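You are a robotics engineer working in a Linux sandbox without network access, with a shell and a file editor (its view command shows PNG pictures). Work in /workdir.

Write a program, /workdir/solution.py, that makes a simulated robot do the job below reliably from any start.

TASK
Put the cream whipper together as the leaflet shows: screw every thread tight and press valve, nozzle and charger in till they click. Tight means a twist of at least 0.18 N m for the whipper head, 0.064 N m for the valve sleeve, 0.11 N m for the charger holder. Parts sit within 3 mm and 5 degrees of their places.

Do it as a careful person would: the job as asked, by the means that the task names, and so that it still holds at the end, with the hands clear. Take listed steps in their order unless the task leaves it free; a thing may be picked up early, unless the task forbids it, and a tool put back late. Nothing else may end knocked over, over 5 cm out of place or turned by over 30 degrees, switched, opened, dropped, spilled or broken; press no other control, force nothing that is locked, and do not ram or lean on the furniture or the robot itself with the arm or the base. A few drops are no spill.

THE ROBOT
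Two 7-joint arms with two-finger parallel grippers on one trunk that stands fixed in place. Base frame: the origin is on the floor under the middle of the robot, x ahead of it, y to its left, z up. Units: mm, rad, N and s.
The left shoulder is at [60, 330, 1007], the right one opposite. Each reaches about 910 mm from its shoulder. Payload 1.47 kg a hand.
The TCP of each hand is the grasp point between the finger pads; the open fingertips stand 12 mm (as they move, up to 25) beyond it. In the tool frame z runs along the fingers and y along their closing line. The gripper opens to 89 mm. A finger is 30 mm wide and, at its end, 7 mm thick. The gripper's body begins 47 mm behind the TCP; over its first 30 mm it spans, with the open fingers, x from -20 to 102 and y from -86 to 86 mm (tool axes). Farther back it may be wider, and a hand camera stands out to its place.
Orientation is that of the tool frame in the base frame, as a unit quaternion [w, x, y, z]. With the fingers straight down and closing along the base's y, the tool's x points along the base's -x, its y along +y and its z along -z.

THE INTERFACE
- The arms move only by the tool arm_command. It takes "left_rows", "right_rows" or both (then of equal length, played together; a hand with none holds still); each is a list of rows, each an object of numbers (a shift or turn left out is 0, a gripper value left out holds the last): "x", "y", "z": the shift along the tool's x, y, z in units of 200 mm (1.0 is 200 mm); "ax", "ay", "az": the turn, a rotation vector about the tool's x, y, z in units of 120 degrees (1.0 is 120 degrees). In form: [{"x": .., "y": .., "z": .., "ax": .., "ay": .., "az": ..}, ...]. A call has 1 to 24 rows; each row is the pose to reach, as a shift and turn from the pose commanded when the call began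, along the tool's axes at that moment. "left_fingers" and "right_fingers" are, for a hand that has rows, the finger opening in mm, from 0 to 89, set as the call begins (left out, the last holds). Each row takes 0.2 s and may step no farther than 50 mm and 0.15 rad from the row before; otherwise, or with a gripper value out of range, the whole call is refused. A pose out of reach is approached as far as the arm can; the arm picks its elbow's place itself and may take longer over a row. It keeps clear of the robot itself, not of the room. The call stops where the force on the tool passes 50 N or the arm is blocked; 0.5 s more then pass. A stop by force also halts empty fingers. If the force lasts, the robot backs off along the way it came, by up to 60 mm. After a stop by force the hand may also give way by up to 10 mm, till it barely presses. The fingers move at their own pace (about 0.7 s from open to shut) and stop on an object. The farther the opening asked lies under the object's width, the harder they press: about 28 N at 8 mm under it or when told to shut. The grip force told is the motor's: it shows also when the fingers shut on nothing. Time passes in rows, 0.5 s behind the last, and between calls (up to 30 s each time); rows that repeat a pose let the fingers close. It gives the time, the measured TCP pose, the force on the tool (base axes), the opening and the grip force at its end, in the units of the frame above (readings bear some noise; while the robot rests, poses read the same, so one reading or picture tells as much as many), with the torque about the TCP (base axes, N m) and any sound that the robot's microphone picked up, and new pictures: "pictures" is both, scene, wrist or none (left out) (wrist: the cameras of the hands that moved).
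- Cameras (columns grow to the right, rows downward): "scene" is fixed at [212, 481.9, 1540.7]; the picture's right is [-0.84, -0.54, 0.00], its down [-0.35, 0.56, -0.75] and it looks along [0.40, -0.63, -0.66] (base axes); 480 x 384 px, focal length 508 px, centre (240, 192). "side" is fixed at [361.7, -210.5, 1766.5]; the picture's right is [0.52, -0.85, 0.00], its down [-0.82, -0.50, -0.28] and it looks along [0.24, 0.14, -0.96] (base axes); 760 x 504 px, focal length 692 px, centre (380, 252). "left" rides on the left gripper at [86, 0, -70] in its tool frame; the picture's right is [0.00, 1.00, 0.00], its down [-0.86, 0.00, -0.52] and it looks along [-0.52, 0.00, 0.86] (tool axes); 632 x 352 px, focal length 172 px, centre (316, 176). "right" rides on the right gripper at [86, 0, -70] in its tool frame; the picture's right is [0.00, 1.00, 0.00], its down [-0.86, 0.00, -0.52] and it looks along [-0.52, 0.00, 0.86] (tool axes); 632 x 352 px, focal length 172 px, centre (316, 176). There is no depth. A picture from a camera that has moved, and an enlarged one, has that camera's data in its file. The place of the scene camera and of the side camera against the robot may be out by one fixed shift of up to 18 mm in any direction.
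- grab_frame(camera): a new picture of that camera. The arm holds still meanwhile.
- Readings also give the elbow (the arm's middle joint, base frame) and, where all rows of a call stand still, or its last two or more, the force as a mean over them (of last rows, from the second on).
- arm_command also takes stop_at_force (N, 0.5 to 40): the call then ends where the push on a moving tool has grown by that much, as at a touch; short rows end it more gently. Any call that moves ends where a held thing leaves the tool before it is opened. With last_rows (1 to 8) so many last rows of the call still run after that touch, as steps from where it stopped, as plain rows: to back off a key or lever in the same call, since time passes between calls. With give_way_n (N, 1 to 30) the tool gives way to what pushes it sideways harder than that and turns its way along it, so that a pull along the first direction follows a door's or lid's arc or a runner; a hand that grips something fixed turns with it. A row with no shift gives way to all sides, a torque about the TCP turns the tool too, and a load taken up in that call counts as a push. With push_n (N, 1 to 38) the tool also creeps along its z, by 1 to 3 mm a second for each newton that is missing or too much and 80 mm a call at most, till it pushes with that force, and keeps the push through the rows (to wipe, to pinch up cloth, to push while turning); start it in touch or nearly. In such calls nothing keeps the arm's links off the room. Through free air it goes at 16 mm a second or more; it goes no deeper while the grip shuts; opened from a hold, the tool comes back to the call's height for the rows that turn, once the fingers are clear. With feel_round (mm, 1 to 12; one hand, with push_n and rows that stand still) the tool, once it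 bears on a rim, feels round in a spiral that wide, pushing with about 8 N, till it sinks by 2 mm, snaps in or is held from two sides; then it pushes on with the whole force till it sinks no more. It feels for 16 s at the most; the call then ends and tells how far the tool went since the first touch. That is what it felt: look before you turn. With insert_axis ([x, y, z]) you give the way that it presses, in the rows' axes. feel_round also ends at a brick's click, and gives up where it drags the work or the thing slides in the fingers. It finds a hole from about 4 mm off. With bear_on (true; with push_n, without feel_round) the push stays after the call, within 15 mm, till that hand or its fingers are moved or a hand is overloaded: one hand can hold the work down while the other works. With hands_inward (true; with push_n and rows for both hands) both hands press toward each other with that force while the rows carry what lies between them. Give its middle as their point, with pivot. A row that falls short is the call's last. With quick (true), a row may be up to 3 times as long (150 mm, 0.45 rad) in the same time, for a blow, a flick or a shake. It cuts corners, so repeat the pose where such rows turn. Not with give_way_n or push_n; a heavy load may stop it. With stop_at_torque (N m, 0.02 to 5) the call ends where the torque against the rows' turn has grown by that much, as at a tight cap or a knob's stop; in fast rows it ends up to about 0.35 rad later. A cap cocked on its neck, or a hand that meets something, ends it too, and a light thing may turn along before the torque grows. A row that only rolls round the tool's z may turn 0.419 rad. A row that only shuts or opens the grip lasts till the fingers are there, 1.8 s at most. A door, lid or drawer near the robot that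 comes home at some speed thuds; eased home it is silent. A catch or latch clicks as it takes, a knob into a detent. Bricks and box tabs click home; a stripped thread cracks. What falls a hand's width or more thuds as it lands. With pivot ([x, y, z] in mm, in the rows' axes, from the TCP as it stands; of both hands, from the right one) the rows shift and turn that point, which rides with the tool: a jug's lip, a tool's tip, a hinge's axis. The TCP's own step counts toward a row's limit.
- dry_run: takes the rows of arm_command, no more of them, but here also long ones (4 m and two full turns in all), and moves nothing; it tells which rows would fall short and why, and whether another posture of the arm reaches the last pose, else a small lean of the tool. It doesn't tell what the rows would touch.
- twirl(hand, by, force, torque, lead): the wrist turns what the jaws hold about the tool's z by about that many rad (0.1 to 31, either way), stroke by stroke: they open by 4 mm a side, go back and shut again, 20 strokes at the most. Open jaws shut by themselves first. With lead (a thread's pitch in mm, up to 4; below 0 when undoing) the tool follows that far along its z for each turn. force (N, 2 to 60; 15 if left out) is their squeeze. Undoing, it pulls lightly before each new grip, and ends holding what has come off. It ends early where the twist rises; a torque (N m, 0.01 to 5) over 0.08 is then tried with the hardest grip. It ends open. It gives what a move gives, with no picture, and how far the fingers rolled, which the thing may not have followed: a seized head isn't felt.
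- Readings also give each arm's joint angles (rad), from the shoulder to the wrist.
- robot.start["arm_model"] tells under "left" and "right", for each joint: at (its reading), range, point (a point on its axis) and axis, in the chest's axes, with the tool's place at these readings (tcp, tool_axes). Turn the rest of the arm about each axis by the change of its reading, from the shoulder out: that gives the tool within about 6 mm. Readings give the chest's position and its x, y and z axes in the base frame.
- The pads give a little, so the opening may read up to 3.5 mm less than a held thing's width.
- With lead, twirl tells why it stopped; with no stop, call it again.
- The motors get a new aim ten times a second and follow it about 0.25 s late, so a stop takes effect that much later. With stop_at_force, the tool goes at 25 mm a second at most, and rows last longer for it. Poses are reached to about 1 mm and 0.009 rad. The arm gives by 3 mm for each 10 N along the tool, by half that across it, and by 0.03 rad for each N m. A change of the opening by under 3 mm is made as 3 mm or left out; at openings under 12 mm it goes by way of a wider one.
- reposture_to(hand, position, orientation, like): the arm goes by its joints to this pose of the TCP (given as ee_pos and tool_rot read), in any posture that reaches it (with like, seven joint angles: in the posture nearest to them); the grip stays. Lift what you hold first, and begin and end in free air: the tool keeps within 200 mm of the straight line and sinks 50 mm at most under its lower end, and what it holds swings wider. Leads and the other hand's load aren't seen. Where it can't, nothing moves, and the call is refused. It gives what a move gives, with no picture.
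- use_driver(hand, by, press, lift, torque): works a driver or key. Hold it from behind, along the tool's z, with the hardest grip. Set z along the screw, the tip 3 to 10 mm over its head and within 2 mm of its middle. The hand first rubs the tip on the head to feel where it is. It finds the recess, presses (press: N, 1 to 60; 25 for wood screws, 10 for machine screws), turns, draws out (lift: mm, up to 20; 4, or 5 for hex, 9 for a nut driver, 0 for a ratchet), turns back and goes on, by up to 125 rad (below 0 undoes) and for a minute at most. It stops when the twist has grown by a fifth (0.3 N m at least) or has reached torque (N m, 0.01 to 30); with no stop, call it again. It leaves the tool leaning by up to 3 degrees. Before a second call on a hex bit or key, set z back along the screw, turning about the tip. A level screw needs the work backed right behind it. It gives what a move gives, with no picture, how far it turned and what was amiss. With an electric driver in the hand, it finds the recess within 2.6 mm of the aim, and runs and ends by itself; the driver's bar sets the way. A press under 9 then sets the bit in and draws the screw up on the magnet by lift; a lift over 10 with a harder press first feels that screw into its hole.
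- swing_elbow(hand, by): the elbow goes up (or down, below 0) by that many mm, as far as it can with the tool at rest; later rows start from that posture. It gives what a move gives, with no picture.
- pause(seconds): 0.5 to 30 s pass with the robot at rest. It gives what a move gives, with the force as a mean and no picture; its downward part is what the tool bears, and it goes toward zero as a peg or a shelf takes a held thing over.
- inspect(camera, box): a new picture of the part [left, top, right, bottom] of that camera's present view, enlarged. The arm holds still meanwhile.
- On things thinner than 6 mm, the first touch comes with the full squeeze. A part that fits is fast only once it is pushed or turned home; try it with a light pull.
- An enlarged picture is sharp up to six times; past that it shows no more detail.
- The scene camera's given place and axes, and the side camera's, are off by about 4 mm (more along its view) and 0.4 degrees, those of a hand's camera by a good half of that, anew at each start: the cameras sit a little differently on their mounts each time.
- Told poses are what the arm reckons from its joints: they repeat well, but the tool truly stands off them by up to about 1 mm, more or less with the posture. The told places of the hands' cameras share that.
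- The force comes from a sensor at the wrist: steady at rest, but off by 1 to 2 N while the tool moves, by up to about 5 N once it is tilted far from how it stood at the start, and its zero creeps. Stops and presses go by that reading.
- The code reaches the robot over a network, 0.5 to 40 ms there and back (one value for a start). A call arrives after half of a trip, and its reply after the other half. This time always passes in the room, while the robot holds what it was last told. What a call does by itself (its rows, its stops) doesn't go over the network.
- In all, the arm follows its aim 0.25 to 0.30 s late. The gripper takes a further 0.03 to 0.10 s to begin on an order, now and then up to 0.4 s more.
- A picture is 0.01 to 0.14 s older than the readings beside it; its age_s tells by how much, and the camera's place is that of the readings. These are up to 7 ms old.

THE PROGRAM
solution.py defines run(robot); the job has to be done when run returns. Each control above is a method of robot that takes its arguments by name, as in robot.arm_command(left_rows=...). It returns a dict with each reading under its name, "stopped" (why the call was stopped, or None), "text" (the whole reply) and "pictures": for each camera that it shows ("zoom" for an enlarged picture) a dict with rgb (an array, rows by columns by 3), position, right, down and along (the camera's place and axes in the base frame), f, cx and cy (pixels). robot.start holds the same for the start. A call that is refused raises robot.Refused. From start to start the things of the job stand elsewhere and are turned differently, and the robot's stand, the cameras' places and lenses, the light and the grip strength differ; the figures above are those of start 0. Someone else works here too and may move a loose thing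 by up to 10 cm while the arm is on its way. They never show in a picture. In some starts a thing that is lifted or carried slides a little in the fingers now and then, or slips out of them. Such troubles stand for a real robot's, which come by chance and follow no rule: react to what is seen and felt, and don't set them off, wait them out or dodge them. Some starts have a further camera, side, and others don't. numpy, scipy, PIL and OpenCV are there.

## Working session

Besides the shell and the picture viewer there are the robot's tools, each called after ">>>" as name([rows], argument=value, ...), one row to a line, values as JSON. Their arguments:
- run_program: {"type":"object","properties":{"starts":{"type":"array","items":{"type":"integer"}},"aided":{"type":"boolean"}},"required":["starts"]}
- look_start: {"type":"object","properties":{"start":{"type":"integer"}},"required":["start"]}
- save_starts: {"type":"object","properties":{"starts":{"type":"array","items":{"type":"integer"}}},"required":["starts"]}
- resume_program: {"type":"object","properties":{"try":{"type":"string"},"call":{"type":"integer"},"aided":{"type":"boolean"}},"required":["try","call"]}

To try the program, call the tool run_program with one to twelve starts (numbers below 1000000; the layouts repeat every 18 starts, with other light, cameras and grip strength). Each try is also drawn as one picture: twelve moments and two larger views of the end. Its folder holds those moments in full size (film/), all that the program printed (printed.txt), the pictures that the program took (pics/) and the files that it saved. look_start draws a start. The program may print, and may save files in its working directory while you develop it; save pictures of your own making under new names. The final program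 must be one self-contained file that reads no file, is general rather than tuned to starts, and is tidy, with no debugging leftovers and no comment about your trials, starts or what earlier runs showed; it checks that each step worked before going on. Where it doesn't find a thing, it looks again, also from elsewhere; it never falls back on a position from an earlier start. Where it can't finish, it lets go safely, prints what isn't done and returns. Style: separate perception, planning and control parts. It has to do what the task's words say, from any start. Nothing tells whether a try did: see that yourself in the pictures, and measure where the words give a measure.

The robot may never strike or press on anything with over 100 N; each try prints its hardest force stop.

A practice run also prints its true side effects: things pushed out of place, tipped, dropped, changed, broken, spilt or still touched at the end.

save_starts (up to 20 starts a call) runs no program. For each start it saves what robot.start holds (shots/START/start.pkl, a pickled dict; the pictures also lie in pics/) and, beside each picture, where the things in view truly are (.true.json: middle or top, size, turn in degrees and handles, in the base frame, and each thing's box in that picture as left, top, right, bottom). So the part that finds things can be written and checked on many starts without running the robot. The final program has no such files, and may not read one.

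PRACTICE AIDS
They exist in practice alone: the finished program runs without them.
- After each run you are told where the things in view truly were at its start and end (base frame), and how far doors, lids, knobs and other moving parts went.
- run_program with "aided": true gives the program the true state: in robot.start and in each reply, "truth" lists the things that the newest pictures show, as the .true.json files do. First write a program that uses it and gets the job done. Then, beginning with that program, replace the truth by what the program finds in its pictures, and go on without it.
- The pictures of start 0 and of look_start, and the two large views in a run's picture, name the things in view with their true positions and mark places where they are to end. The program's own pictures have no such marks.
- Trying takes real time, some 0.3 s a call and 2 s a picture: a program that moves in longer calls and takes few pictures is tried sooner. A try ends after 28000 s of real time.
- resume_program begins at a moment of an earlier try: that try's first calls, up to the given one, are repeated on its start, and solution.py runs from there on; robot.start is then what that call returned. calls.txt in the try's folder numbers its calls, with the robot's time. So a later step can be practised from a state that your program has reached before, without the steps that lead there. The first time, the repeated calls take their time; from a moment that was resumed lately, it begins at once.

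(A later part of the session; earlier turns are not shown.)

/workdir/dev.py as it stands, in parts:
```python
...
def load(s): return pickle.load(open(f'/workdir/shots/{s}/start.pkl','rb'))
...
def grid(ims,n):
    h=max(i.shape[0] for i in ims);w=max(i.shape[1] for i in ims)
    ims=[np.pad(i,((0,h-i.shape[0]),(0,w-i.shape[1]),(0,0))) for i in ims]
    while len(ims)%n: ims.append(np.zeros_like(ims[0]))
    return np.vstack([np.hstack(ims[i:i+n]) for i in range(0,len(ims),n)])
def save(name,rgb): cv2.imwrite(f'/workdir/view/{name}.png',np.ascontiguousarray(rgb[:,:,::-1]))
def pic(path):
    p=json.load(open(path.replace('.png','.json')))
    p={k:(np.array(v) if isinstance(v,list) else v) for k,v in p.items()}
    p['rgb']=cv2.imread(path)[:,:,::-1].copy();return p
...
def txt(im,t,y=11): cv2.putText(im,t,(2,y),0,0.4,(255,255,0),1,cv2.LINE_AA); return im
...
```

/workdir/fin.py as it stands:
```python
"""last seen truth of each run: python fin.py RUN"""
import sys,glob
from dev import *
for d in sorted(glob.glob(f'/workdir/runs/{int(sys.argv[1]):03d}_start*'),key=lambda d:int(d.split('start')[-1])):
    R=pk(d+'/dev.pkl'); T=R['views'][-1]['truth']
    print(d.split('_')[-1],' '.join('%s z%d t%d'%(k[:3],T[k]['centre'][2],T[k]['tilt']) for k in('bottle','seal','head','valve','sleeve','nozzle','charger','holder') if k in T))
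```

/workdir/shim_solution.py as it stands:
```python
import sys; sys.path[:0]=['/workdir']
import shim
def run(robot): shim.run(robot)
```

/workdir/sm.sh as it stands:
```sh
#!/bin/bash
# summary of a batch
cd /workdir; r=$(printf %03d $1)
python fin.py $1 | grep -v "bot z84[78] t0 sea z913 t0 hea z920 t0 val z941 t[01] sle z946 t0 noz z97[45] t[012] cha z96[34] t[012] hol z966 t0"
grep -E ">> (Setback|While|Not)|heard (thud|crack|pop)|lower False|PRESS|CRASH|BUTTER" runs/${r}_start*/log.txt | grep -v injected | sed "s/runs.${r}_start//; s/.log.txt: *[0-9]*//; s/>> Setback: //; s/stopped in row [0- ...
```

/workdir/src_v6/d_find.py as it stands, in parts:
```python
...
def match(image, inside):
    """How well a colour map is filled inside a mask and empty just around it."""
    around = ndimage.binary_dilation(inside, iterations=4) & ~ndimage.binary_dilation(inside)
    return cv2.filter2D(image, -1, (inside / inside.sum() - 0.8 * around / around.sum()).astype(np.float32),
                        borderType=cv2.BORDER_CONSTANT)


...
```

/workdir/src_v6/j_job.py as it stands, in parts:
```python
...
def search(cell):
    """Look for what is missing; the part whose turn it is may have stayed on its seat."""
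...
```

View /workdir/runs/072_start504/film.png

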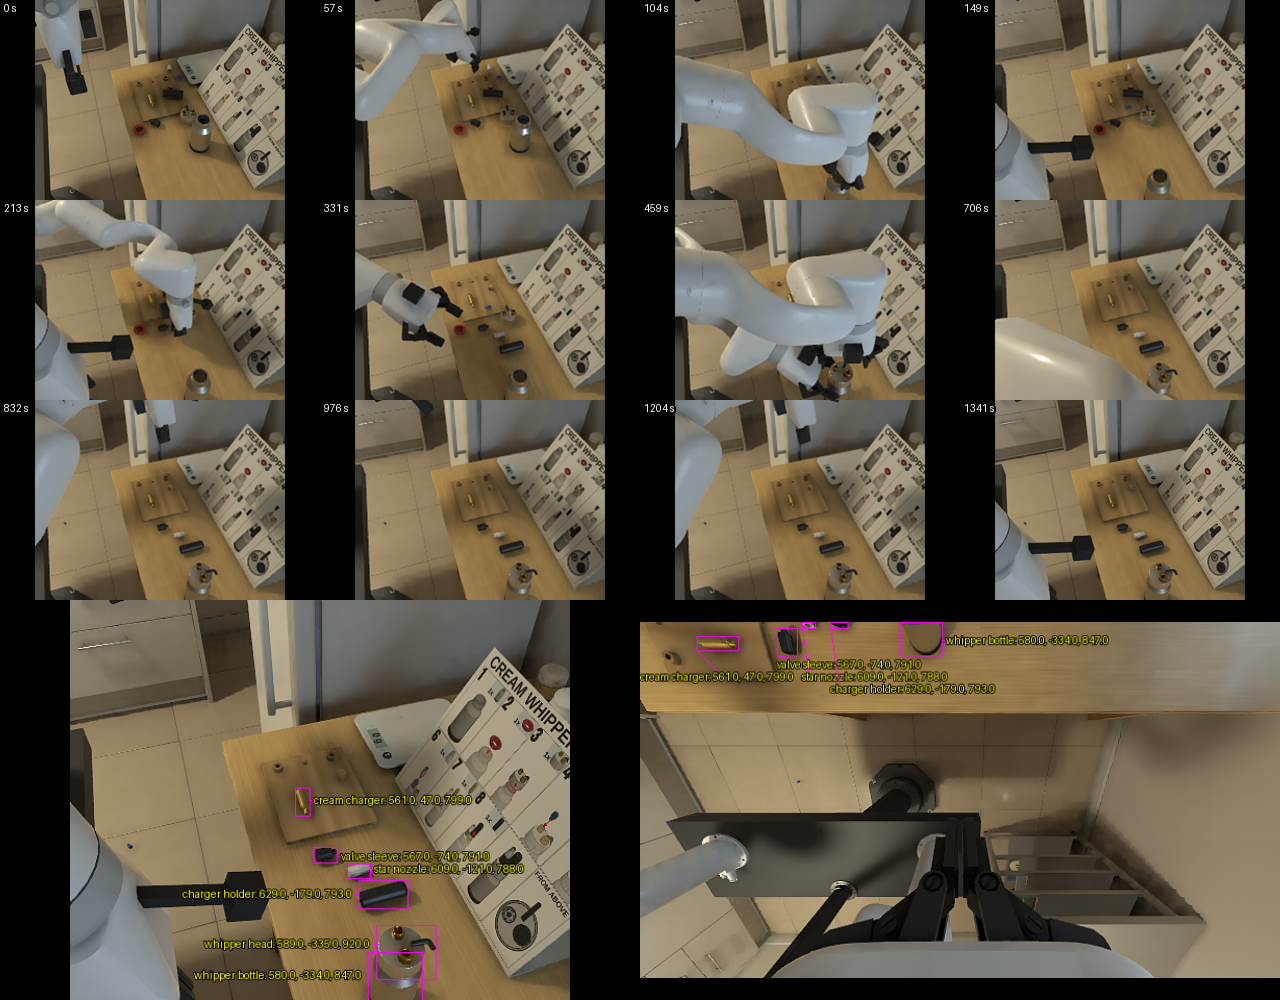

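```bash
cd /workdir && cp shim_solution.py solution.py && cat > t.py <<'EOF'
from dev import *
ims=[]
for n in (379,382,391,393,395,397):
    f=f'runs/072_start504/pics/{n:03d}_zoom.png'
    import os
    if os.path.exists(f):
        p=pic(f); print(n,p['position'],p['along']); ims.append(txt(cv2.resize(p['rgb'],(520,290)),str(n)))
save('a',grid(ims,3))
EOF
ls runs/072_start504/pics | grep -E "^(37|38|39|40)._zoom.png" | tr '\n' ' '; python t.py; sed -n 380,392p runs/072_start504/calls.txt
```

```text
401_zoom.png 403_zoom.png 380 597.0 s arm_command
381 597.0 s inspect
382 597.8 s arm_command
383 600.9 s arm_command
384 602.0 s arm_command
385 603.2 s arm_command
386 605.9 s arm_command
387 607.2 s pause
388 608.5 s pause
389 611.6 s arm_command
390 611.6 s inspect
391 614.0 s arm_command
392 614.0 s inspectTraceback (most recent call last):
  File "/workdir/t.py", line 8, in <module>
    save('a',grid(ims,3))
             ~~~~^^^^^^^
  File "/workdir/dev.py", line 18, in grid
    h=max(i.shape[0] for i in ims);w=max(i.shape[1] for i in ims)
ValueError: max() iterable argument is empty
```

>>> run_program(starts=[504], aided=true)

```text
start 504: the program ran to its end; ended at 1033 s after 642 calls; force stops 0; side effects: none; picture: runs/073_start504/film.png
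truly, at the start (base frame, mm): whipper bottle middle [659.0, -172.0, 847.0], turned -69.0 degrees; red seal middle [489.0, -59.0, 785.0], turned 77.0 degrees; whipper head middle [666.0, -51.0, 802.0], turned -10.0 degrees; blue valve middle [707.0, 148.0, 787.0], turned 72.0 degrees; valve sleeve middle [546.0, -48.0, 791.0], turned -157.0 degrees; star nozzle middle [686.0, 213.0, 788.0], turned 165.0 degrees; cream charger middle [561.0, 47.0, 799.0], turned 178.0 degrees; charger holder middle [647.0, 53.0, 804.0], turned -111.0 degrees; freezer door middle [668.0, 658.0, 1265.0], turned to 0.0 degrees (shut 0.0, open 112.0)
truly, at the end (base frame, mm): whipper bottle middle [580.0, -336.0, 847.0], turned -112.0 degrees; red seal middle [580.0, -335.0, 913.0], turned 41.0 degrees; whipper head middle [589.0, -337.0, 920.0], turned -98.0 degrees; blue valve middle [582.0, -320.0, 941.0], turned -84.0 degrees; valve sleeve middle [582.0, -320.0, 946.0], turned -121.0 degrees; star nozzle middle [582.0, -320.0, 974.0], turned -117.0 degrees; cream charger middle [578.0, -350.0, 964.0], turned -107.0 degrees; charger holder middle [578.0, -350.0, 966.0], turned -111.0 degrees
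truly, parts that move: freezer door turns from 0 (shut) to 112 (open) degrees: 0 at the start, 0 to 0 on the way, 0 at the end; kitchen scale tare button slides from 0 (shut) to 2 (open) mm: -0 at the start, -0 to -0 on the way, -0 at the end; blender speed dial turns from 0 (shut) to 135 (open) degrees: 0 at the start, 0 to 0 on the way, 0 at the end; pulse button slides from 0 (shut) to 3 (open) mm: -0 at the start, -0 to -0 on the way, -0 at the end
```

View /workdir/view/a.png

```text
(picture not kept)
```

```bash
cd /workdir && cp solution_v7.py solution.py; ./sm.sh 73; grep -n -E "valve|END" runs/073_start504/log.txt | cut -c1-150; n=$(grep "PICK right valve" runs/073_start504/log.txt | tail -1 | awk '{print substr($2,2)}'); awk -v a=$n '{n=$1+0; if(n>=a&&n<=a+14)print}' runs/073_start504/trace.txt | cut -c1-170; cat > t.py <<'EOF'
from dev import *
for f in sorted(glob.glob('runs/072_start504/pics/*_zoom.json'),key=lambda f:int(f.split('/')[-1].split('_')[0])):
    p=json.load(open(f))
    k=int(f.split('/')[-1].split('_')[0])
    if 270<k<420: print(k,np.round(p['position']),np.round(p['along'],2),p.get('t'),end=' | ')
EOF
python t.py
```

```text
367: #241 PRESS seal
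551: #358 PRESS swivel 0.66
10:   11 #27   survey valve at [708.3 147.5 788.3] tilt98 az157 ERR[ 1.3 -0.5  1.3] t90
23:   56 #51   see valve at [707.7 147.1 786.7] tilt90 az162 ERR[ 0.7 -0.9 -0.3] t90 s1.03 [49, 51]
33:  100 #83   see valve at [707.  148.2 786.7] tilt90 az162 ERR[-0.   0.2 -0.3] t90 s1.00 [81, 83]
34:  100 #83 PICK left valve cost0.3 open22 lean0
35:  104 #86   confirm valve at [706.9 148.1 786.7] tilt90 az162 ERR[-0.1  0.1 -0.3] t90
39:  136 #103   see valve at [608.7  -1.  796.8] tilt90 az-1 ERR[-0.3 -0.  -0.2] t90 s1.02 [101, 103]
118:  580 #377   see valve at [608.8  -1.1 796.8] tilt90 az2 ERR[-0.2 -0.1 -0.2] t90 s1.03 [374, 377]
119:  580 #377 PICK right valve cost0.1 open27 lean0
120:  585 #380   confirm valve at [608.8  -1.2 796.8] tilt90 az-1 ERR[-0.2 -0.2 -0.2] t90
123:  602 #388   inhand s0.71 valve at [ 573.5 -408.5  966.2] tilt0 az85 ERR[-0.5  0.5 -0.8] t0 moved [-0.5 -0.1  0.2] 0.1deg 388
128:  622 #398   see valve at [ 581.2 -320.2  941.4] tilt1 az85 ERR[-0.8 -0.2  0.4] t1 s1.00 [396, 398]
130:  622 #398 >> The valve is fitted.
204: 1033 #642 END real 1043s cpu 107s
378 581.8 r arm_c grip<spread<pick p[523.5 -11.1 897. ] b82 l0 dq0.02 F[ 0.4  0.2 -0.5] Tz0.030 w26.4/0.0   
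379 584.6 r arm_c take_route<travel<pick p[625.1  -0.1 861.2] b2 l0 dq0.20 F[ 0.1 -0.1 -0.3] Tz0.030 w26.4/0.2   
381 585.4 r arm_c go<pick<fit_next p[625.3  -1.1 854.1] b-0 l0 dq0.20 F[ 0.4 -0.3 -0.4] Tz0.030 w26.4/0.0   
382 588.5 r arm_c touch<pick<fit_next p[625.5  -1.3 816. ] b-0 l0 dq0.19 F[ 0.   0.1 -0.5] Tz0.030 w26.4/0.1   
383 589.5 r arm_c grip<pick<fit_next p[625.5  -1.4 816. ] b-0 l0 dq0.19 F[-0.1 -0.1 -0.4] Tz0.040 w13.2/27.6   
384 590.6 r arm_c go<pick<fit_next p[624.8  -1.6 840.7] b-0 l0 dq0.20 F[ 0.8 -0.3 -0.6] Tz0.020 w13.2/27.4   
385 597.2 r arm_c take_route<travel<put_on p[ 690.4 -355.7  868.4] b41 l37 dq0.05 F[ 0.3 -1.1 -0.7] Tz0.070 w13.2/27.0   
386 602.0 r arm_c take_route<travel<put_on p[ 571.8 -427.8  983.4] b85 l90 dq0.42 F[-0.3 -1.2 -2.8] Tz0.000 w13.2/27.3   
389 605.0 r arm_c go<put_on<fit_next p[ 579.4 -339.5  974.7] b84 l90 dq0.48 F[-0.3 -1.1 -2.8] Tz0.000 w13.2/27.3   
390 607.2 r arm_c touch<lower<put_on p[ 579.7 -338.9  966.6] b84 l90 dq0.47 F[ 0.4 -1.2 -2.3] Tz0.020 w13.2/27.8  the force on the tool changed by as much as was asked  
391 611.0 r arm_c push<lower<put_on p[ 580.1 -339.8  956.4] b85 l93 dq0.47 F[-0.7 -1.3 -1. ] Tz-0.050 w13.2/27.9  it sank and bears again, or is held from two sides snap 
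272 [ 544. -228. 1110.] [-0.49  0.17 -0.85] None | 275 [575.  -3. 910.] [-0.52 -0.34 -0.78] None | 283 [ 608. -311. 1016.] [-0.48 -0.4  -0.78] None | 284 [ 608. -311. 1016.] [-0.48 -0.4  -0.78] None | 291 [ 507. -422. 1079.] [-0.15  0.19 -0.97] None | 293 [ 605. -244. 1089.] [-0.15  0.19 -0.97] None | 295 [ 680. -156.  971.] [ 0.02  0.1  -0.99] None | 297 [647.  33. 970.] [-0.22 -0.1  -0.97] None | 301 [692.  22. 925.] [-0.17 -0.49 -0.85] None | 308 [ 603. -321. 1032.] [-0.43 -0.3  -0.85] None | 309 [ 603. -321. 1033.] [-0.44 -0.3  -0.85] None | 315 [ 508. -422. 1088.] [-0.15  0.19 -0.97] None | 317 [ 606. -242. 1099.] [-0.15  0.19 -0.97] None | 401 [ 507. -420. 1080.] [-0.15  0.19 -0.97] None | 403 [ 604. -242. 1090.] [-0.15  0.19 -0.97] None | 415 [ 508. -421. 1080.] [-0.14  0.18 -0.97] None | 417 [ 607. -242. 1091.] [-0.15  0.18 -0.97] None | 419 [ 592. -112.  962.] [-0.22  0.08 -0.97] None | 
```

```bash
cd /workdir; echo; grep -l "on the floor" runs/*/printed.txt 2>/dev/null | head; for r in 066 067 072; do echo $r $(cat runs/${r}_*/printed.txt | grep -c -E "left the tool|slipped out"); done; uptime
```

```text
066 18
067 10
072 11
 20:20:52 up 21:34,  0 users,  load average: 0.00, 0.06, 0.56
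```

```bash
cd /workdir && cat > t.py <<'EOF'
from dev import *
import re,os
rows=[]
for d in sorted(glob.glob('runs/0[4-7][0-9]_start*')):
    if not os.path.exists(d+'/log.txt') or not os.path.exists(d+'/trace.txt'): continue
    L=open(d+'/log.txt').read().split('\n')
    if any('BUTTER' in l or 'injected' in l for l in L): continue
    tr={}
    for l in open(d+'/trace.txt'):
        m=re.match(r'(\d+) \S+ (\w) .*p\[([^\]]+)\] b(\S+) l(\d+)',l)
        if m: tr[int(m[1])]=(np.array(m[3].split(),float),m[5])
    part=None
    for i,l in enumerate(L):
        m=re.search(r'PICK (\w+) (\w+)',l)
        if m: part=m[2]
        if re.search(r'Setback: .*(left the tool|slipped out)',l):
            n=int(re.search(r'#(\d+)',l)[1]); k=max(k for k in tr if k<=n); p,lean=tr[k]
            nxt=next((x for x in L[i+1:] if re.search(rf'(see|survey) {part} at',x)),None)
            q=np.array(re.search(r'at \[([^\]]+)\]',nxt)[1].split(),float) if nxt else None
            rows.append((part,d[5:],p,lean,None if q is None else round(float(np.linalg.norm((q-p)[:2])))))
for part in ('valve','sleeve','nozzle','charger','holder','seal','head','bottle'):
    R=[r for r in rows if r[0]==part]
    print(part,len(R),' '.join(f'z{r[2][2]:.0f}:{r[4]}' for r in sorted(R,key=lambda r:r[2][2])))
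EOF
python t.py
```

```text
valve 22 z830:29 z831:43 z831:33 z831:12 z839:81 z840:68 z840:90 z840:35 z840:66 z847:55 z858:63 z866:62 z878:70 z887:17 z894:103 z897:46 z907:88 z915:84 z937:113 z938:83 z983:101 z984:105
sleeve 11 z835:17 z836:3 z843:44 z858:43 z859:127 z864:145 z869:46 z877:71 z906:64 z909:136 z940:131
nozzle 15 z831:5 z831:3 z831:257 z832:14 z833:7 z834:55 z836:7 z837:22 z837:29 z841:6 z868:123 z869:38 z888:5 z892:111 z985:45
charger 26 z830:8 z831:10 z831:2 z831:31 z835:8 z840:20 z840:50 z841:16 z843:42 z844:52 z846:29 z846:30 z847:40 z850:35 z851:50 z854:32 z854:114 z858:47 z866:14 z869:9 z870:20 z882:20 z885:33 z905:47 z930:42 z991:29
holder 25 z831:3 z831:42 z831:33 z831:13 z831:9 z832:9 z832:2 z838:225 z839:25 z839:9 z841:58 z842:11 z843:29 z844:18 z845:56 z847:8 z851:50 z856:53 z861:28 z883:157 z889:28 z915:43 z965:89 z1056:110 z1060:171
seal 11 z818:1 z830:36 z833:12 z854:19 z866:59 z887:34 z898:50 z915:18 z945:3 z946:7 z949:64
head 9 z834:22 z834:9 z835:62 z840:20 z843:8 z844:9 z845:16 z862:88 z910:120
bottle 24 z838:None z937:None z938:41 z939:3 z940:1 z940:2 z940:1 z940:2 z940:0 z941:9 z941:24 z941:24 z941:27 z942:22 z943:21 z943:22 z943:18 z943:21 z943:22 z943:24 z944:22 z944:22 z944:22 z944:23
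```

```bash
cd /workdir && cat > t.py <<'EOF'
from dev import *
ims=[]
for f in sorted(glob.glob('runs/072_start504/pics/*_zoom.png'),key=lambda f:int(f.split('/')[-1].split('_')[0])):
    k=int(f.split('/')[-1].split('_')[0])
    if 418<k<456:
        p=pic(f); print(k,np.round(p['position']),end=' | '); ims.append(txt(cv2.resize((255*(p['rgb']/255.)**0.7).astype(np.uint8),(420,234),interpolation=cv2.INTER_AREA),str(k)))
save('a',grid(ims[:12],3))
EOF
python t.py; ls runs/072_start504/film
```

```text
419 [ 592. -112.  962.] | 422 [582.  91. 972.] | 425 [711.  -1. 931.] | 435 [ 725. -197.  953.] | 437 [589. -44. 960.] | 439 [ 566.   -1. 1049.] | 441 [ 703. -261. 1049.] | 443 [ 564. -218. 1112.] | 446 [ 551. -421. 1110.] | 448 [ 535. -472. 1195.] | 451 [ 554. -166. 1199.] | 00_0s.png
01_57s.png
02_104s.png
03_149s.png
04_213s.png
05_331s.png
06_459s.png
07_706s.png
08_832s.png
09_976s.png
10_1204s.png
11_1341s.png
```

View /workdir/view/a.png

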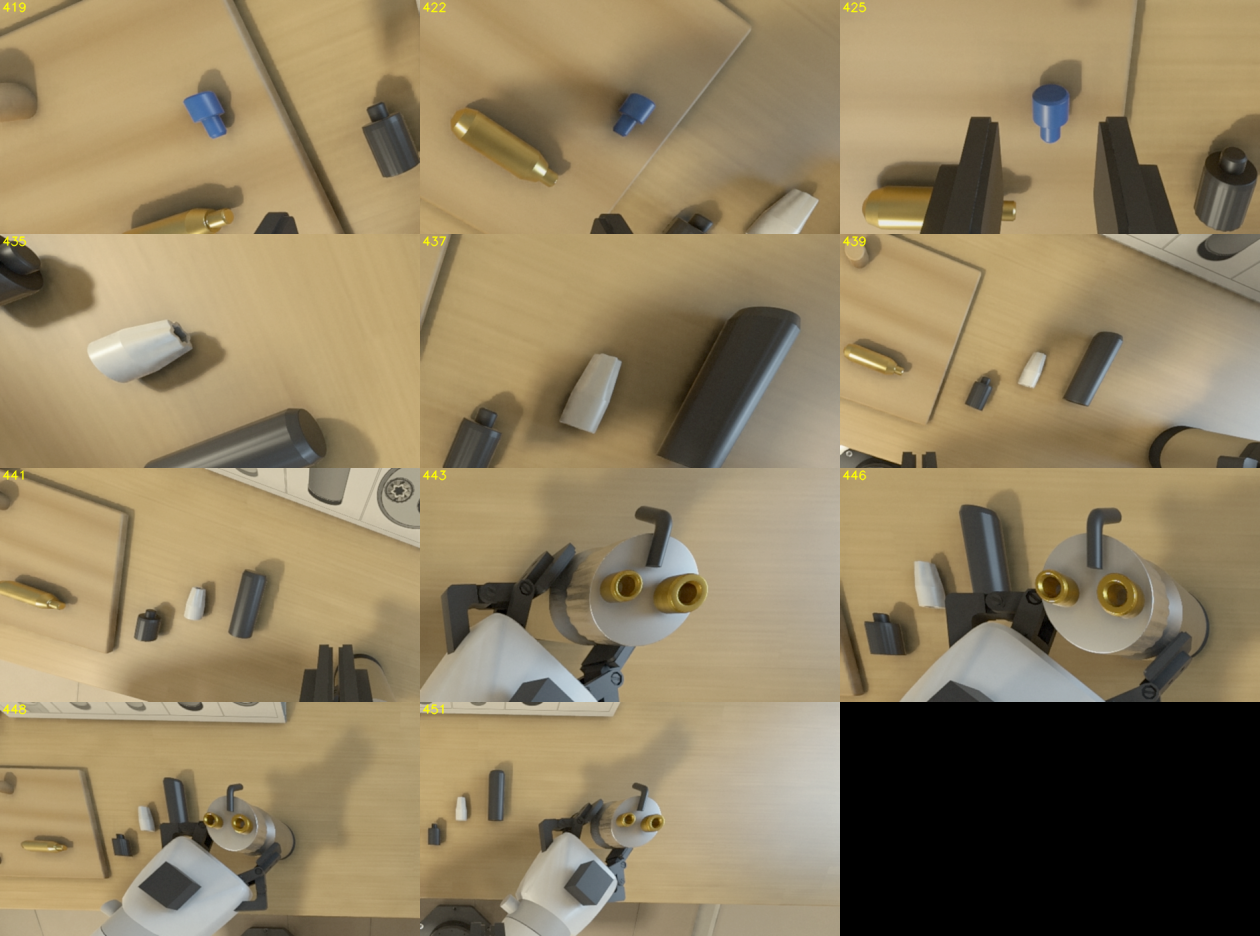

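```bash
cd /workdir
cmp solution.py runs/072_start500/solution.py && echo same && head -20 solution.py
```

```text
same
"""Puts the cream whipper together.

The hand cameras find the parts by fitting their outlines to pictures. The left hand steadies the bottle while the right
hand fits the other parts in the leaflet's order; each is looked at on its seat before the next one is fetched.
Units are mm, rad, N and N m, in the base frame.
"""
import contextlib
import functools
import heapq
import itertools
import re
from collections import namedtuple

import numpy as np
import cv2
from scipy import ndimage
from scipy.spatial.transform import Rotation

UP = np.array([0.0, 0.0, 1.0])
```

>>> run_program(starts=[512,513,514,515,516,517,518,519,520,521,522,523])

```text
start 512: the program ran to its end; ended at 1060 s after 655 calls; force stops 0; side effects: none; picture: runs/074_start512/film.png
truly, at the start (base frame, mm): whipper bottle middle [657.0, -213.0, 847.0], turned -80.0 degrees; red seal middle [575.0, 6.0, 791.0], turned 95.0 degrees; whipper head middle [742.0, -81.0, 806.0], turned 175.0 degrees; blue valve middle [661.0, 90.0, 797.0], turned 51.0 degrees; valve sleeve middle [742.0, -169.0, 791.0], turned -178.0 degrees; star nozzle middle [553.0, 181.0, 788.0], turned 74.0 degrees; cream charger middle [581.0, -121.0, 789.0], turned -98.0 degrees; charger holder middle [677.0, 172.0, 794.0], turned 178.0 degrees
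truly, at the end (base frame, mm): whipper bottle middle [626.0, -290.0, 847.0], turned -81.0 degrees; red seal middle [627.0, -290.0, 913.0], turned 22.0 degrees; whipper head middle [635.0, -292.0, 920.0], turned -98.0 degrees; blue valve middle [628.0, -275.0, 941.0], turned -63.0 degrees; valve sleeve middle [628.0, -275.0, 946.0], turned -98.0 degrees; star nozzle middle [628.0, -275.0, 974.0], turned -77.0 degrees; cream charger middle [624.0, -305.0, 964.0], turned -72.0 degrees; charger holder middle [624.0, -305.0, 966.0], turned 7.0 degrees
truly, parts that move: kitchen scale tare button slides from 0 (shut) to 2 (open) mm: -0 at the start, -0 to -0 on the way, -0 at the end; blender speed dial turns from 0 (shut) to 135 (open) degrees: 0 at the start, 0 to 0 on the way, 0 at the end; pulse button slides from 0 (shut) to 3 (open) mm: -0 at the start, -0 to -0 on the way, -0 at the end
Setback: the holder has moved.
The seal is fitted.
The head is fitted.
The valve is fitted.
The sleeve is fitted.
The nozzle is fitted.
The charger is fitted.
The holder is fitted.
The nozzle is fitted.
The whipper is together.

start 513: the program ran to its end; ended at 1001 s after 598 calls; force stops 0; side effects: none; picture: runs/074_start513/film.png
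truly, at the start (base frame, mm): whipper bottle middle [665.0, -282.0, 847.0], turned -79.0 degrees; red seal middle [561.0, 106.0, 785.0], turned 144.0 degrees; whipper head middle [562.0, -231.0, 800.0], turned 82.0 degrees; blue valve middle [707.0, 126.0, 787.0], turned 140.0 degrees; valve sleeve middle [585.0, -4.0, 801.0], turned -42.0 degrees; star nozzle middle [641.0, 133.0, 788.0], turned 148.0 degrees; cream charger middle [734.0, -263.0, 789.0], turned 151.0 degrees; charger holder middle [577.0, -70.0, 803.0], turned 92.0 degrees; freezer door middle [718.0, 558.0, 1265.0], turned to 0.0 degrees (shut 0.0, open 112.0)
truly, at the end (base frame, mm): whipper bottle middle [579.0, -322.0, 847.0], turned -78.0 degrees; red seal middle [579.0, -321.0, 913.0], turned 68.0 degrees; whipper head middle [587.0, -319.0, 920.0], turned -71.0 degrees; blue valve middle [574.0, -307.0, 941.0], turned -97.0 degrees; valve sleeve middle [574.0, -307.0, 946.0], turned -95.0 degrees; star nozzle middle [574.0, -307.0, 974.0], turned -58.0 degrees; cream charger middle [584.0, -336.0, 964.0], turned 8.0 degrees; charger holder middle [584.0, -336.0, 966.0], turned -71.0 degrees
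truly, parts that move: freezer door turns from 0 (shut) to 112 (open) degrees: 0 at the start, 0 to 0 on the way, 0 at the end; kitchen scale tare button slides from 0 (shut) to 2 (open) mm: -0 at the start, -0 to -0 on the way, -0 at the end; blender speed dial turns from 0 (shut) to 135 (open) degrees: 0 at the start, 0 to 0 on the way, 0 at the end
The seal is fitted.
The head is fitted.
The valve is fitted.
The sleeve is fitted.
The nozzle is fitted.
The charger is fitted.
The holder is fitted.
The nozzle is fitted.
The whipper is together.

start 514: the program ran to its end; ended at 1777 s after 992 calls; force stops 0; side effects: none; picture: runs/074_start514/film.png
truly, at the start (base frame, mm): whipper bottle middle [637.0, -69.0, 847.0], turned -90.0 degrees; red seal middle [640.0, -179.0, 785.0], turned -103.0 degrees; whipper head middle [622.0, 53.0, 800.0], turned 63.0 degrees; blue valve middle [514.0, 3.0, 787.0], turned 81.0 degrees; valve sleeve middle [459.0, 268.0, 791.0], turned -157.0 degrees; star nozzle middle [515.0, 76.0, 788.0], turned -116.0 degrees; cream charger middle [619.0, 322.0, 789.0], turned 84.0 degrees; charger holder middle [705.0, -53.0, 793.0], turned -167.0 degrees; whipper parts board middle [598.0, 192.0, 794.0], turned -96.0 degrees
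truly, at the end (base frame, mm): whipper bottle middle [577.0, -335.0, 847.0], turned -96.0 degrees; red seal middle [577.0, -335.0, 913.0], turned -73.0 degrees; whipper head middle [586.0, -338.0, 920.0], turned -106.0 degrees; blue valve middle [581.0, -320.0, 941.0], turned -114.0 degrees; valve sleeve middle [581.0, -320.0, 946.0], turned -94.0 degrees; star nozzle middle [581.0, -320.0, 974.0], turned -82.0 degrees; cream charger middle [573.0, -349.0, 964.0], turned 157.0 degrees; charger holder middle [573.0, -349.0, 966.0], turned -111.0 degrees
truly, parts that move: kitchen scale tare button slides from 0 (shut) to 2 (open) mm: -0 at the start, -0 to -0 on the way, -0 at the end; blender speed dial turns from 0 (shut) to 135 (open) degrees: 0 at the start, 0 to 0 on the way, 0 at the end
The seal is fitted.
Setback: stopped in row 18 (right hand): the held thing left the tool.
Setback: the charger has slipped out of the fingers.
The head is fitted.
The valve is fitted.
Setback: stopped in row 13 (right hand): the held thing left the tool.
Setback: stopped in row 3 (right hand): the held thing left the tool.
Setback: the sleeve has moved.
Setback: stopped in row 11 (right hand): the held thing left the tool.
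The sleeve is fitted.
The nozzle is fitted.
Setback: stopped in row 8 (right hand): the held thing left the tool.
The charger is fitted.
The holder is fitted.
The nozzle is fitted.
The whipper is together.

start 515: the program ran to its end; ended at 1159 s after 704 calls; force stops 0; side effects: none; picture: runs/074_start515/film.png
truly, at the start (base frame, mm): whipper bottle middle [616.0, -86.0, 847.0], turned -90.0 degrees; red seal middle [484.0, 4.0, 785.0], turned -174.0 degrees; whipper head middle [663.0, 24.0, 800.0], turned 75.0 degrees; blue valve middle [587.0, 139.0, 797.0], turned 175.0 degrees; valve sleeve middle [604.0, 320.0, 791.0], turned -144.0 degrees; star nozzle middle [661.0, 335.0, 788.0], turned 136.0 degrees; cream charger middle [545.0, 201.0, 799.0], turned -93.0 degrees; charger holder middle [633.0, 92.0, 803.0], turned 33.0 degrees
truly, at the end (base frame, mm): whipper bottle middle [578.0, -334.0, 847.0], turned -96.0 degrees; red seal middle [579.0, -334.0, 913.0], turned 103.0 degrees; whipper head middle [587.0, -336.0, 920.0], turned -105.0 degrees; blue valve middle [583.0, -319.0, 941.0], turned -76.0 degrees; valve sleeve middle [583.0, -319.0, 946.0], turned -122.0 degrees; star nozzle middle [583.0, -319.0, 974.0], turned -79.0 degrees; cream charger middle [574.0, -348.0, 964.0], turned -80.0 degrees; charger holder middle [574.0, -348.0, 966.0], turned -176.0 degrees
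truly, parts that move: kitchen scale tare button slides from 0 (shut) to 2 (open) mm: -0 at the start, -0 to -0 on the way, -0 at the end; blender speed dial turns from 0 (shut) to 135 (open) degrees: 0 at the start, 0 to 0 on the way, 0 at the end; pulse button slides from 0 (shut) to 3 (open) mm: -0 at the start, -0 to -0 on the way, -0 at the end
Setback: stopped in row 11 (right hand): the held thing left the tool.
Setback: stopped in row 3 (right hand): the held thing left the tool.
The seal is fitted.
Setback: stopped in row 4 (right hand): the held thing left the tool.
Setback: stopped in row 1 (right hand): the held thing left the tool.
The head is fitted.
The valve is fitted.
The sleeve is fitted.
The nozzle is fitted.
The charger is fitted.
The holder is fitted.
The nozzle is fitted.
The whipper is together.

start 516: the program ran to its end; ended at 1409 s after 820 calls; force stops 0; side effects: none; picture: runs/074_start516/film.png
truly, at the start (base frame, mm): whipper bottle middle [686.0, -60.0, 847.0], turned -110.0 degrees; red seal middle [570.0, 338.0, 785.0], turned 171.0 degrees; whipper head middle [552.0, 10.0, 800.0], turned 54.0 degrees; blue valve middle [650.0, 47.0, 787.0], turned 90.0 degrees; valve sleeve middle [518.0, 96.0, 791.0], turned 93.0 degrees; star nozzle middle [520.0, 231.0, 788.0], turned -133.0 degrees; cream charger middle [731.0, 292.0, 796.0], turned -35.0 degrees; charger holder middle [519.0, 191.0, 793.0], turned 43.0 degrees; whipper parts board middle [639.0, 188.0, 794.0], turned -88.0 degrees
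truly, at the end (base frame, mm): whipper bottle middle [627.0, -292.0, 847.0], turned -114.0 degrees; red seal middle [627.0, -292.0, 913.0], turned 92.0 degrees; whipper head middle [636.0, -293.0, 920.0], turned -100.0 degrees; blue valve middle [630.0, -276.0, 941.0], turned -90.0 degrees; valve sleeve middle [630.0, -276.0, 946.0], turned -116.0 degrees; star nozzle middle [630.0, -276.0, 974.0], turned 102.0 degrees; cream charger middle [624.0, -306.0, 964.0], turned -66.0 degrees; charger holder middle [625.0, -306.0, 966.0], turned -85.0 degrees
truly, parts that move: kitchen scale tare button slides from 0 (shut) to 2 (open) mm: -0 at the start, -0 to -0 on the way, -0 at the end; blender speed dial turns from 0 (shut) to 135 (open) degrees: 0 at the start, 0 to 0 on the way, 0 at the end; pulse button slides from 0 (shut) to 3 (open) mm: -0 at the start, -0 to -0 on the way, -0 at the end
Setback: the fingers did not close on the valve.
Setback: stopped in row 9 (right hand): the held thing left the tool.
Setback: the bottle has moved.
The seal is fitted.
The head is fitted.
The valve is fitted.
The sleeve is fitted.
The nozzle is fitted.
The charger is fitted.
Setback: the holder did not go onto its seat.
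Setback: stopped in row 11 (right hand): the held thing left the tool.
The holder is fitted.
The nozzle is fitted.
The whipper is together.

start 517: the program ran to its end; ended at 1031 s after 630 calls; force stops 0; side effects: none; picture: runs/074_start517/film.png
truly, at the start (base frame, mm): whipper bottle middle [691.0, -221.0, 847.0], turned -87.0 degrees; red seal middle [601.0, -124.0, 785.0], turned -90.0 degrees; whipper head middle [644.0, 199.0, 800.0], turned 82.0 degrees; blue valve middle [529.0, 111.0, 787.0], turned 166.0 degrees; valve sleeve middle [539.0, -105.0, 791.0], turned 170.0 degrees; star nozzle middle [707.0, 151.0, 788.0], turned 148.0 degrees; cream charger middle [760.0, -56.0, 789.0], turned -89.0 degrees; charger holder middle [601.0, -270.0, 793.0], turned 60.0 degrees
truly, at the end (base frame, mm): whipper bottle middle [628.0, -293.0, 847.0], turned -126.0 degrees; red seal middle [628.0, -292.0, 913.0], turned -105.0 degrees; whipper head middle [637.0, -293.0, 920.0], turned -95.0 degrees; blue valve middle [629.0, -277.0, 941.0], turned -84.0 degrees; valve sleeve middle [629.0, -277.0, 946.0], turned -111.0 degrees; star nozzle middle [629.0, -277.0, 974.0], turned -70.0 degrees; cream charger middle [627.0, -307.0, 964.0], turned -82.0 degrees; charger holder middle [627.0, -307.0, 966.0], turned -105.0 degrees
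truly, parts that move: kitchen scale tare button slides from 0 (shut) to 2 (open) mm: -0 at the start, -0 to -0 on the way, -0 at the end; blender speed dial turns from 0 (shut) to 135 (open) degrees: 0 at the start, 0 to 0 on the way, 0 at the end; pulse button slides from 0 (shut) to 3 (open) mm: -0 at the start, -0 to -0 on the way, -0 at the end
The seal is fitted.
The head is fitted.
The valve is fitted.
The sleeve is fitted.
The nozzle is fitted.
The charger is fitted.
The holder is fitted.
The nozzle is fitted.
The whipper is together.

start 518: the program ran to its end; ended at 1107 s after 658 calls; force stops 0; side effects: none; picture: runs/074_start518/film.png
truly, at the start (base frame, mm): whipper bottle middle [661.0, -144.0, 847.0], turned -82.0 degrees; red seal middle [741.0, -31.0, 785.0], turned -120.0 degrees; whipper head middle [647.0, 96.0, 810.0], turned -36.0 degrees; blue valve middle [519.0, -7.0, 787.0], turned 119.0 degrees; valve sleeve middle [610.0, -76.0, 791.0], turned 98.0 degrees; star nozzle middle [726.0, 137.0, 799.0], turned 128.0 degrees; cream charger middle [607.0, 298.0, 789.0], turned 111.0 degrees; charger holder middle [524.0, 36.0, 793.0], turned 47.0 degrees
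truly, at the end (base frame, mm): whipper bottle middle [625.0, -290.0, 847.0], turned -123.0 degrees; red seal middle [625.0, -291.0, 913.0], turned -136.0 degrees; whipper head middle [634.0, -291.0, 920.0], turned -96.0 degrees; blue valve middle [627.0, -274.0, 941.0], turned -106.0 degrees; valve sleeve middle [627.0, -274.0, 946.0], turned -92.0 degrees; star nozzle middle [627.0, -274.0, 974.0], turned -116.0 degrees; cream charger middle [624.0, -305.0, 964.0], turned 75.0 degrees; charger holder middle [624.0, -304.0, 966.0], turned -109.0 degrees
truly, parts that move: kitchen scale tare button slides from 0 (shut) to 2 (open) mm: -0 at the start, -0 to -0 on the way, -0 at the end; blender speed dial turns from 0 (shut) to 135 (open) degrees: 0 at the start, 0 to 0 on the way, 0 at the end
Setback: stopped in row 9 (right hand): the held thing left the tool.
Setback: the charger has moved.
The seal is fitted.
The head is fitted.
The valve is fitted.
The sleeve is fitted.
The nozzle is fitted.
The charger is fitted.
The holder is fitted.
The nozzle is fitted.
The whipper is together.

start 519: the program ran to its end; ended at 972 s after 605 calls; force stops 0; side effects: none; picture: runs/074_start519/film.png
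truly, at the start (base frame, mm): whipper bottle middle [658.0, -165.0, 847.0], turned -74.0 degrees; red seal middle [557.0, -202.0, 785.0], turned 78.0 degrees; whipper head middle [514.0, -58.0, 800.0], turned 81.0 degrees; blue valve middle [676.0, -86.0, 787.0], turned 116.0 degrees; valve sleeve middle [721.0, -65.0, 791.0], turned 73.0 degrees; star nozzle middle [480.0, 21.0, 788.0], turned -178.0 degrees; cream charger middle [477.0, 102.0, 789.0], turned 48.0 degrees; charger holder middle [467.0, 197.0, 793.0], turned -86.0 degrees; whipper parts board middle [595.0, 75.0, 794.0], turned -90.0 degrees
truly, at the end (base frame, mm): whipper bottle middle [576.0, -336.0, 847.0], turned -74.0 degrees; red seal middle [576.0, -335.0, 913.0], turned 67.0 degrees; whipper head middle [585.0, -336.0, 920.0], turned -93.0 degrees; blue valve middle [577.0, -320.0, 941.0], turned -83.0 degrees; valve sleeve middle [577.0, -320.0, 946.0], turned -43.0 degrees; star nozzle middle [577.0, -320.0, 974.0], turned -113.0 degrees; cream charger middle [576.0, -351.0, 964.0], turned 41.0 degrees; charger holder middle [576.0, -350.0, 966.0], turned -82.0 degrees
truly, parts that move: kitchen scale tare button slides from 0 (shut) to 2 (open) mm: -0 at the start, -0 to -0 on the way, -0 at the end; blender speed dial turns from 0 (shut) to 135 (open) degrees: 0 at the start, 0 to 0 on the way, 0 at the end; pulse button slides from 0 (shut) to 3 (open) mm: -0 at the start, -0 to -0 on the way, -0 at the end
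The seal is fitted.
The head is fitted.
The valve is fitted.
The sleeve is fitted.
The nozzle is fitted.
The charger is fitted.
The holder is fitted.
The nozzle is fitted.
The whipper is together.

start 520: the program ran to its end; ended at 1033 s after 598 calls; force stops 0; side effects: none; picture: runs/074_start520/film.png
truly, at the start (base frame, mm): whipper bottle middle [710.0, -231.0, 847.0], turned -81.0 degrees; red seal middle [552.0, 184.0, 785.0], turned -18.0 degrees; whipper head middle [597.0, -152.0, 800.0], turned -4.0 degrees; blue valve middle [582.0, 10.0, 797.0], turned 81.0 degrees; valve sleeve middle [652.0, -39.0, 801.0], turned -2.0 degrees; star nozzle middle [509.0, 20.0, 788.0], turned -177.0 degrees; cream charger middle [614.0, 168.0, 789.0], turned 79.0 degrees; charger holder middle [513.0, -26.0, 793.0], turned 155.0 degrees; whipper parts board middle [662.0, 12.0, 794.0], turned -90.0 degrees
truly, at the end (base frame, mm): whipper bottle middle [627.0, -292.0, 847.0], turned -117.0 degrees; red seal middle [627.0, -291.0, 913.0], turned -18.0 degrees; whipper head middle [636.0, -292.0, 920.0], turned -92.0 degrees; blue valve middle [628.0, -276.0, 941.0], turned -103.0 degrees; valve sleeve middle [628.0, -276.0, 946.0], turned -109.0 degrees; star nozzle middle [628.0, -276.0, 974.0], turned -69.0 degrees; cream charger middle [626.0, -307.0, 964.0], turned -80.0 degrees; charger holder middle [626.0, -306.0, 966.0], turned -80.0 degrees
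truly, parts that move: blender speed dial turns from 0 (shut) to 135 (open) degrees: 0 at the start, 0 to 0 on the way, 0 at the end; kitchen scale tare button slides from 0 (shut) to 2 (open) mm: -0 at the start, -0 to -0 on the way, -0 at the end
The seal is fitted.
The head is fitted.
The valve is fitted.
The sleeve is fitted.
The nozzle is fitted.
The charger is fitted.
The holder is fitted.
The nozzle is fitted.
The whipper is together.

start 521: the program ran to its end; ended at 1246 s after 759 calls; force stops 0; side effects: none; picture: runs/074_start521/film.png
truly, at the start (base frame, mm): whipper bottle middle [646.0, -125.0, 847.0], turned -110.0 degrees; red seal middle [504.0, -60.0, 785.0], turned 132.0 degrees; whipper head middle [657.0, 260.0, 800.0], turned 28.0 degrees; blue valve middle [497.0, 254.0, 787.0], turned 69.0 degrees; valve sleeve middle [717.0, 5.0, 791.0], turned -164.0 degrees; star nozzle middle [571.0, -46.0, 788.0], turned 53.0 degrees; cream charger middle [558.0, -120.0, 789.0], turned -145.0 degrees; charger holder middle [502.0, 71.0, 799.0], turned 147.0 degrees; whipper parts board middle [608.0, 107.0, 794.0], turned -86.0 degrees
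truly, at the end (base frame, mm): whipper bottle middle [578.0, -335.0, 847.0], turned -119.0 degrees; red seal middle [577.0, -334.0, 913.0], turned 104.0 degrees; whipper head middle [586.0, -338.0, 920.0], turned -107.0 degrees; blue valve middle [582.0, -320.0, 941.0], turned -114.0 degrees; valve sleeve middle [582.0, -320.0, 946.0], turned -91.0 degrees; star nozzle middle [582.0, -320.0, 974.0], turned -175.0 degrees; cream charger middle [573.0, -349.0, 963.0], turned -179.0 degrees; charger holder middle [573.0, -349.0, 966.0], turned -176.0 degrees
truly, parts that move: kitchen scale tare button slides from 0 (shut) to 2 (open) mm: -0 at the start, -0 to -0 on the way, -0 at the end; blender speed dial turns from 0 (shut) to 135 (open) degrees: 0 at the start, 0 to 0 on the way, 0 at the end
The seal is fitted.
The head is fitted.
The valve is fitted.
The sleeve is fitted.
Setback: stopped in row 5 (right hand): the held thing left the tool.
The nozzle is fitted.
The charger is fitted.
Setback: stopped in row 12 (right hand): the held thing left the tool.
The holder is fitted.
The nozzle is fitted.
The whipper is together.

start 522: the program ran to its end; ended at 1159 s after 698 calls; force stops 0; side effects: none; picture: runs/074_start522/film.png
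truly, at the start (base frame, mm): whipper bottle middle [659.0, -172.0, 847.0], turned -69.0 degrees; red seal middle [489.0, -59.0, 785.0], turned 77.0 degrees; whipper head middle [666.0, -51.0, 802.0], turned -10.0 degrees; blue valve middle [707.0, 148.0, 787.0], turned 72.0 degrees; valve sleeve middle [546.0, -48.0, 791.0], turned -157.0 degrees; star nozzle middle [686.0, 213.0, 788.0], turned 165.0 degrees; cream charger middle [561.0, 47.0, 799.0], turned 178.0 degrees; charger holder middle [647.0, 53.0, 804.0], turned -111.0 degrees; whipper parts board middle [595.0, 75.0, 794.0], turned -90.0 degrees
truly, at the end (base frame, mm): whipper bottle middle [576.0, -336.0, 847.0], turned -113.0 degrees; red seal middle [577.0, -336.0, 913.0], turned 48.0 degrees; whipper head middle [585.0, -337.0, 920.0], turned -98.0 degrees; blue valve middle [578.0, -320.0, 941.0], turned 96.0 degrees; valve sleeve middle [578.0, -320.0, 946.0], turned -110.0 degrees; star nozzle middle [578.0, -320.0, 974.0], turned 109.0 degrees; cream charger middle [574.0, -351.0, 964.0], turned 163.0 degrees; charger holder middle [574.0, -351.0, 966.0], turned -85.0 degrees
truly, parts that move: kitchen scale tare button slides from 0 (shut) to 2 (open) mm: -0 at the start, -0 to -0 on the way, -0 at the end; blender speed dial turns from 0 (shut) to 135 (open) degrees: 0 at the start, 0 to 0 on the way, 0 at the end; pulse button slides from 0 (shut) to 3 (open) mm: -0 at the start, -0 to -0 on the way, -0 at the end
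Setback: stopped in row 6 (left hand): the held thing left the tool.
Setback: the hand fell short of its goal.
Setback: the fingers did not close on the seal.
Setback: stopped in row 14 (right hand): the held thing left the tool.
The seal is fitted.
The head is fitted.
Setback: stopped in row 23 (right hand): the held thing left the tool.
The valve is fitted.
The sleeve is fitted.
The nozzle is fitted.
Setback: stopped in row 19 (right hand): the held thing left the tool.
The charger is fitted.
The holder is fitted.
The nozzle is fitted.
The whipper is together.

start 523: the program ran to its end; ended at 1301 s after 796 calls; force stops 0; side effects: none; picture: runs/074_start523/film.png
truly, at the start (base frame, mm): whipper bottle middle [708.0, -292.0, 847.0], turned -96.0 degrees; red seal middle [531.0, -135.0, 785.0], turned -108.0 degrees; whipper head middle [686.0, -177.0, 800.0], turned 105.0 degrees; blue valve middle [600.0, -190.0, 787.0], turned 87.0 degrees; valve sleeve middle [693.0, 129.0, 791.0], turned 126.0 degrees; star nozzle middle [609.0, 109.0, 788.0], turned 143.0 degrees; cream charger middle [542.0, 27.0, 789.0], turned 171.0 degrees; charger holder middle [726.0, 74.0, 803.0], turned 98.0 degrees; whipper parts board middle [648.0, -33.0, 794.0], turned -91.0 degrees
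truly, at the end (base frame, mm): whipper bottle middle [625.0, -292.0, 847.0], turned -92.0 degrees; red seal middle [625.0, -292.0, 913.0], turned -124.0 degrees; whipper head middle [634.0, -292.0, 920.0], turned -92.0 degrees; blue valve middle [625.0, -276.0, 941.0], turned -82.0 degrees; valve sleeve middle [625.0, -276.0, 946.0], turned 72.0 degrees; star nozzle middle [625.0, -276.0, 974.0], turned 110.0 degrees; cream charger middle [624.0, -307.0, 964.0], turned 166.0 degrees; charger holder middle [625.0, -306.0, 966.0], turned 100.0 degrees
truly, parts that move: kitchen scale tare button slides from 0 (shut) to 2 (open) mm: -0 at the start, -0 to -0 on the way, -0 at the end; blender speed dial turns from 0 (shut) to 135 (open) degrees: 0 at the start, 0 to 0 on the way, 0 at the end
Setback: the fingers met something on their way to the nozzle.
Setback: stopped in row 6 (right hand): the held thing left the tool.
The seal is fitted.
The head is fitted.
The valve is fitted.
Setback: stopped in row 16 (right hand): the held thing left the tool.
The sleeve is fitted.
Setback: stopped in row 10 (right hand): the held thing left the tool.
Setback: the nozzle is not where it was.
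The nozzle is fitted.
Setback: stopped in row 11 (right hand): the held thing left the tool.
The charger is fitted.
The holder is fitted.
The nozzle is fitted.
The whipper is together.
```

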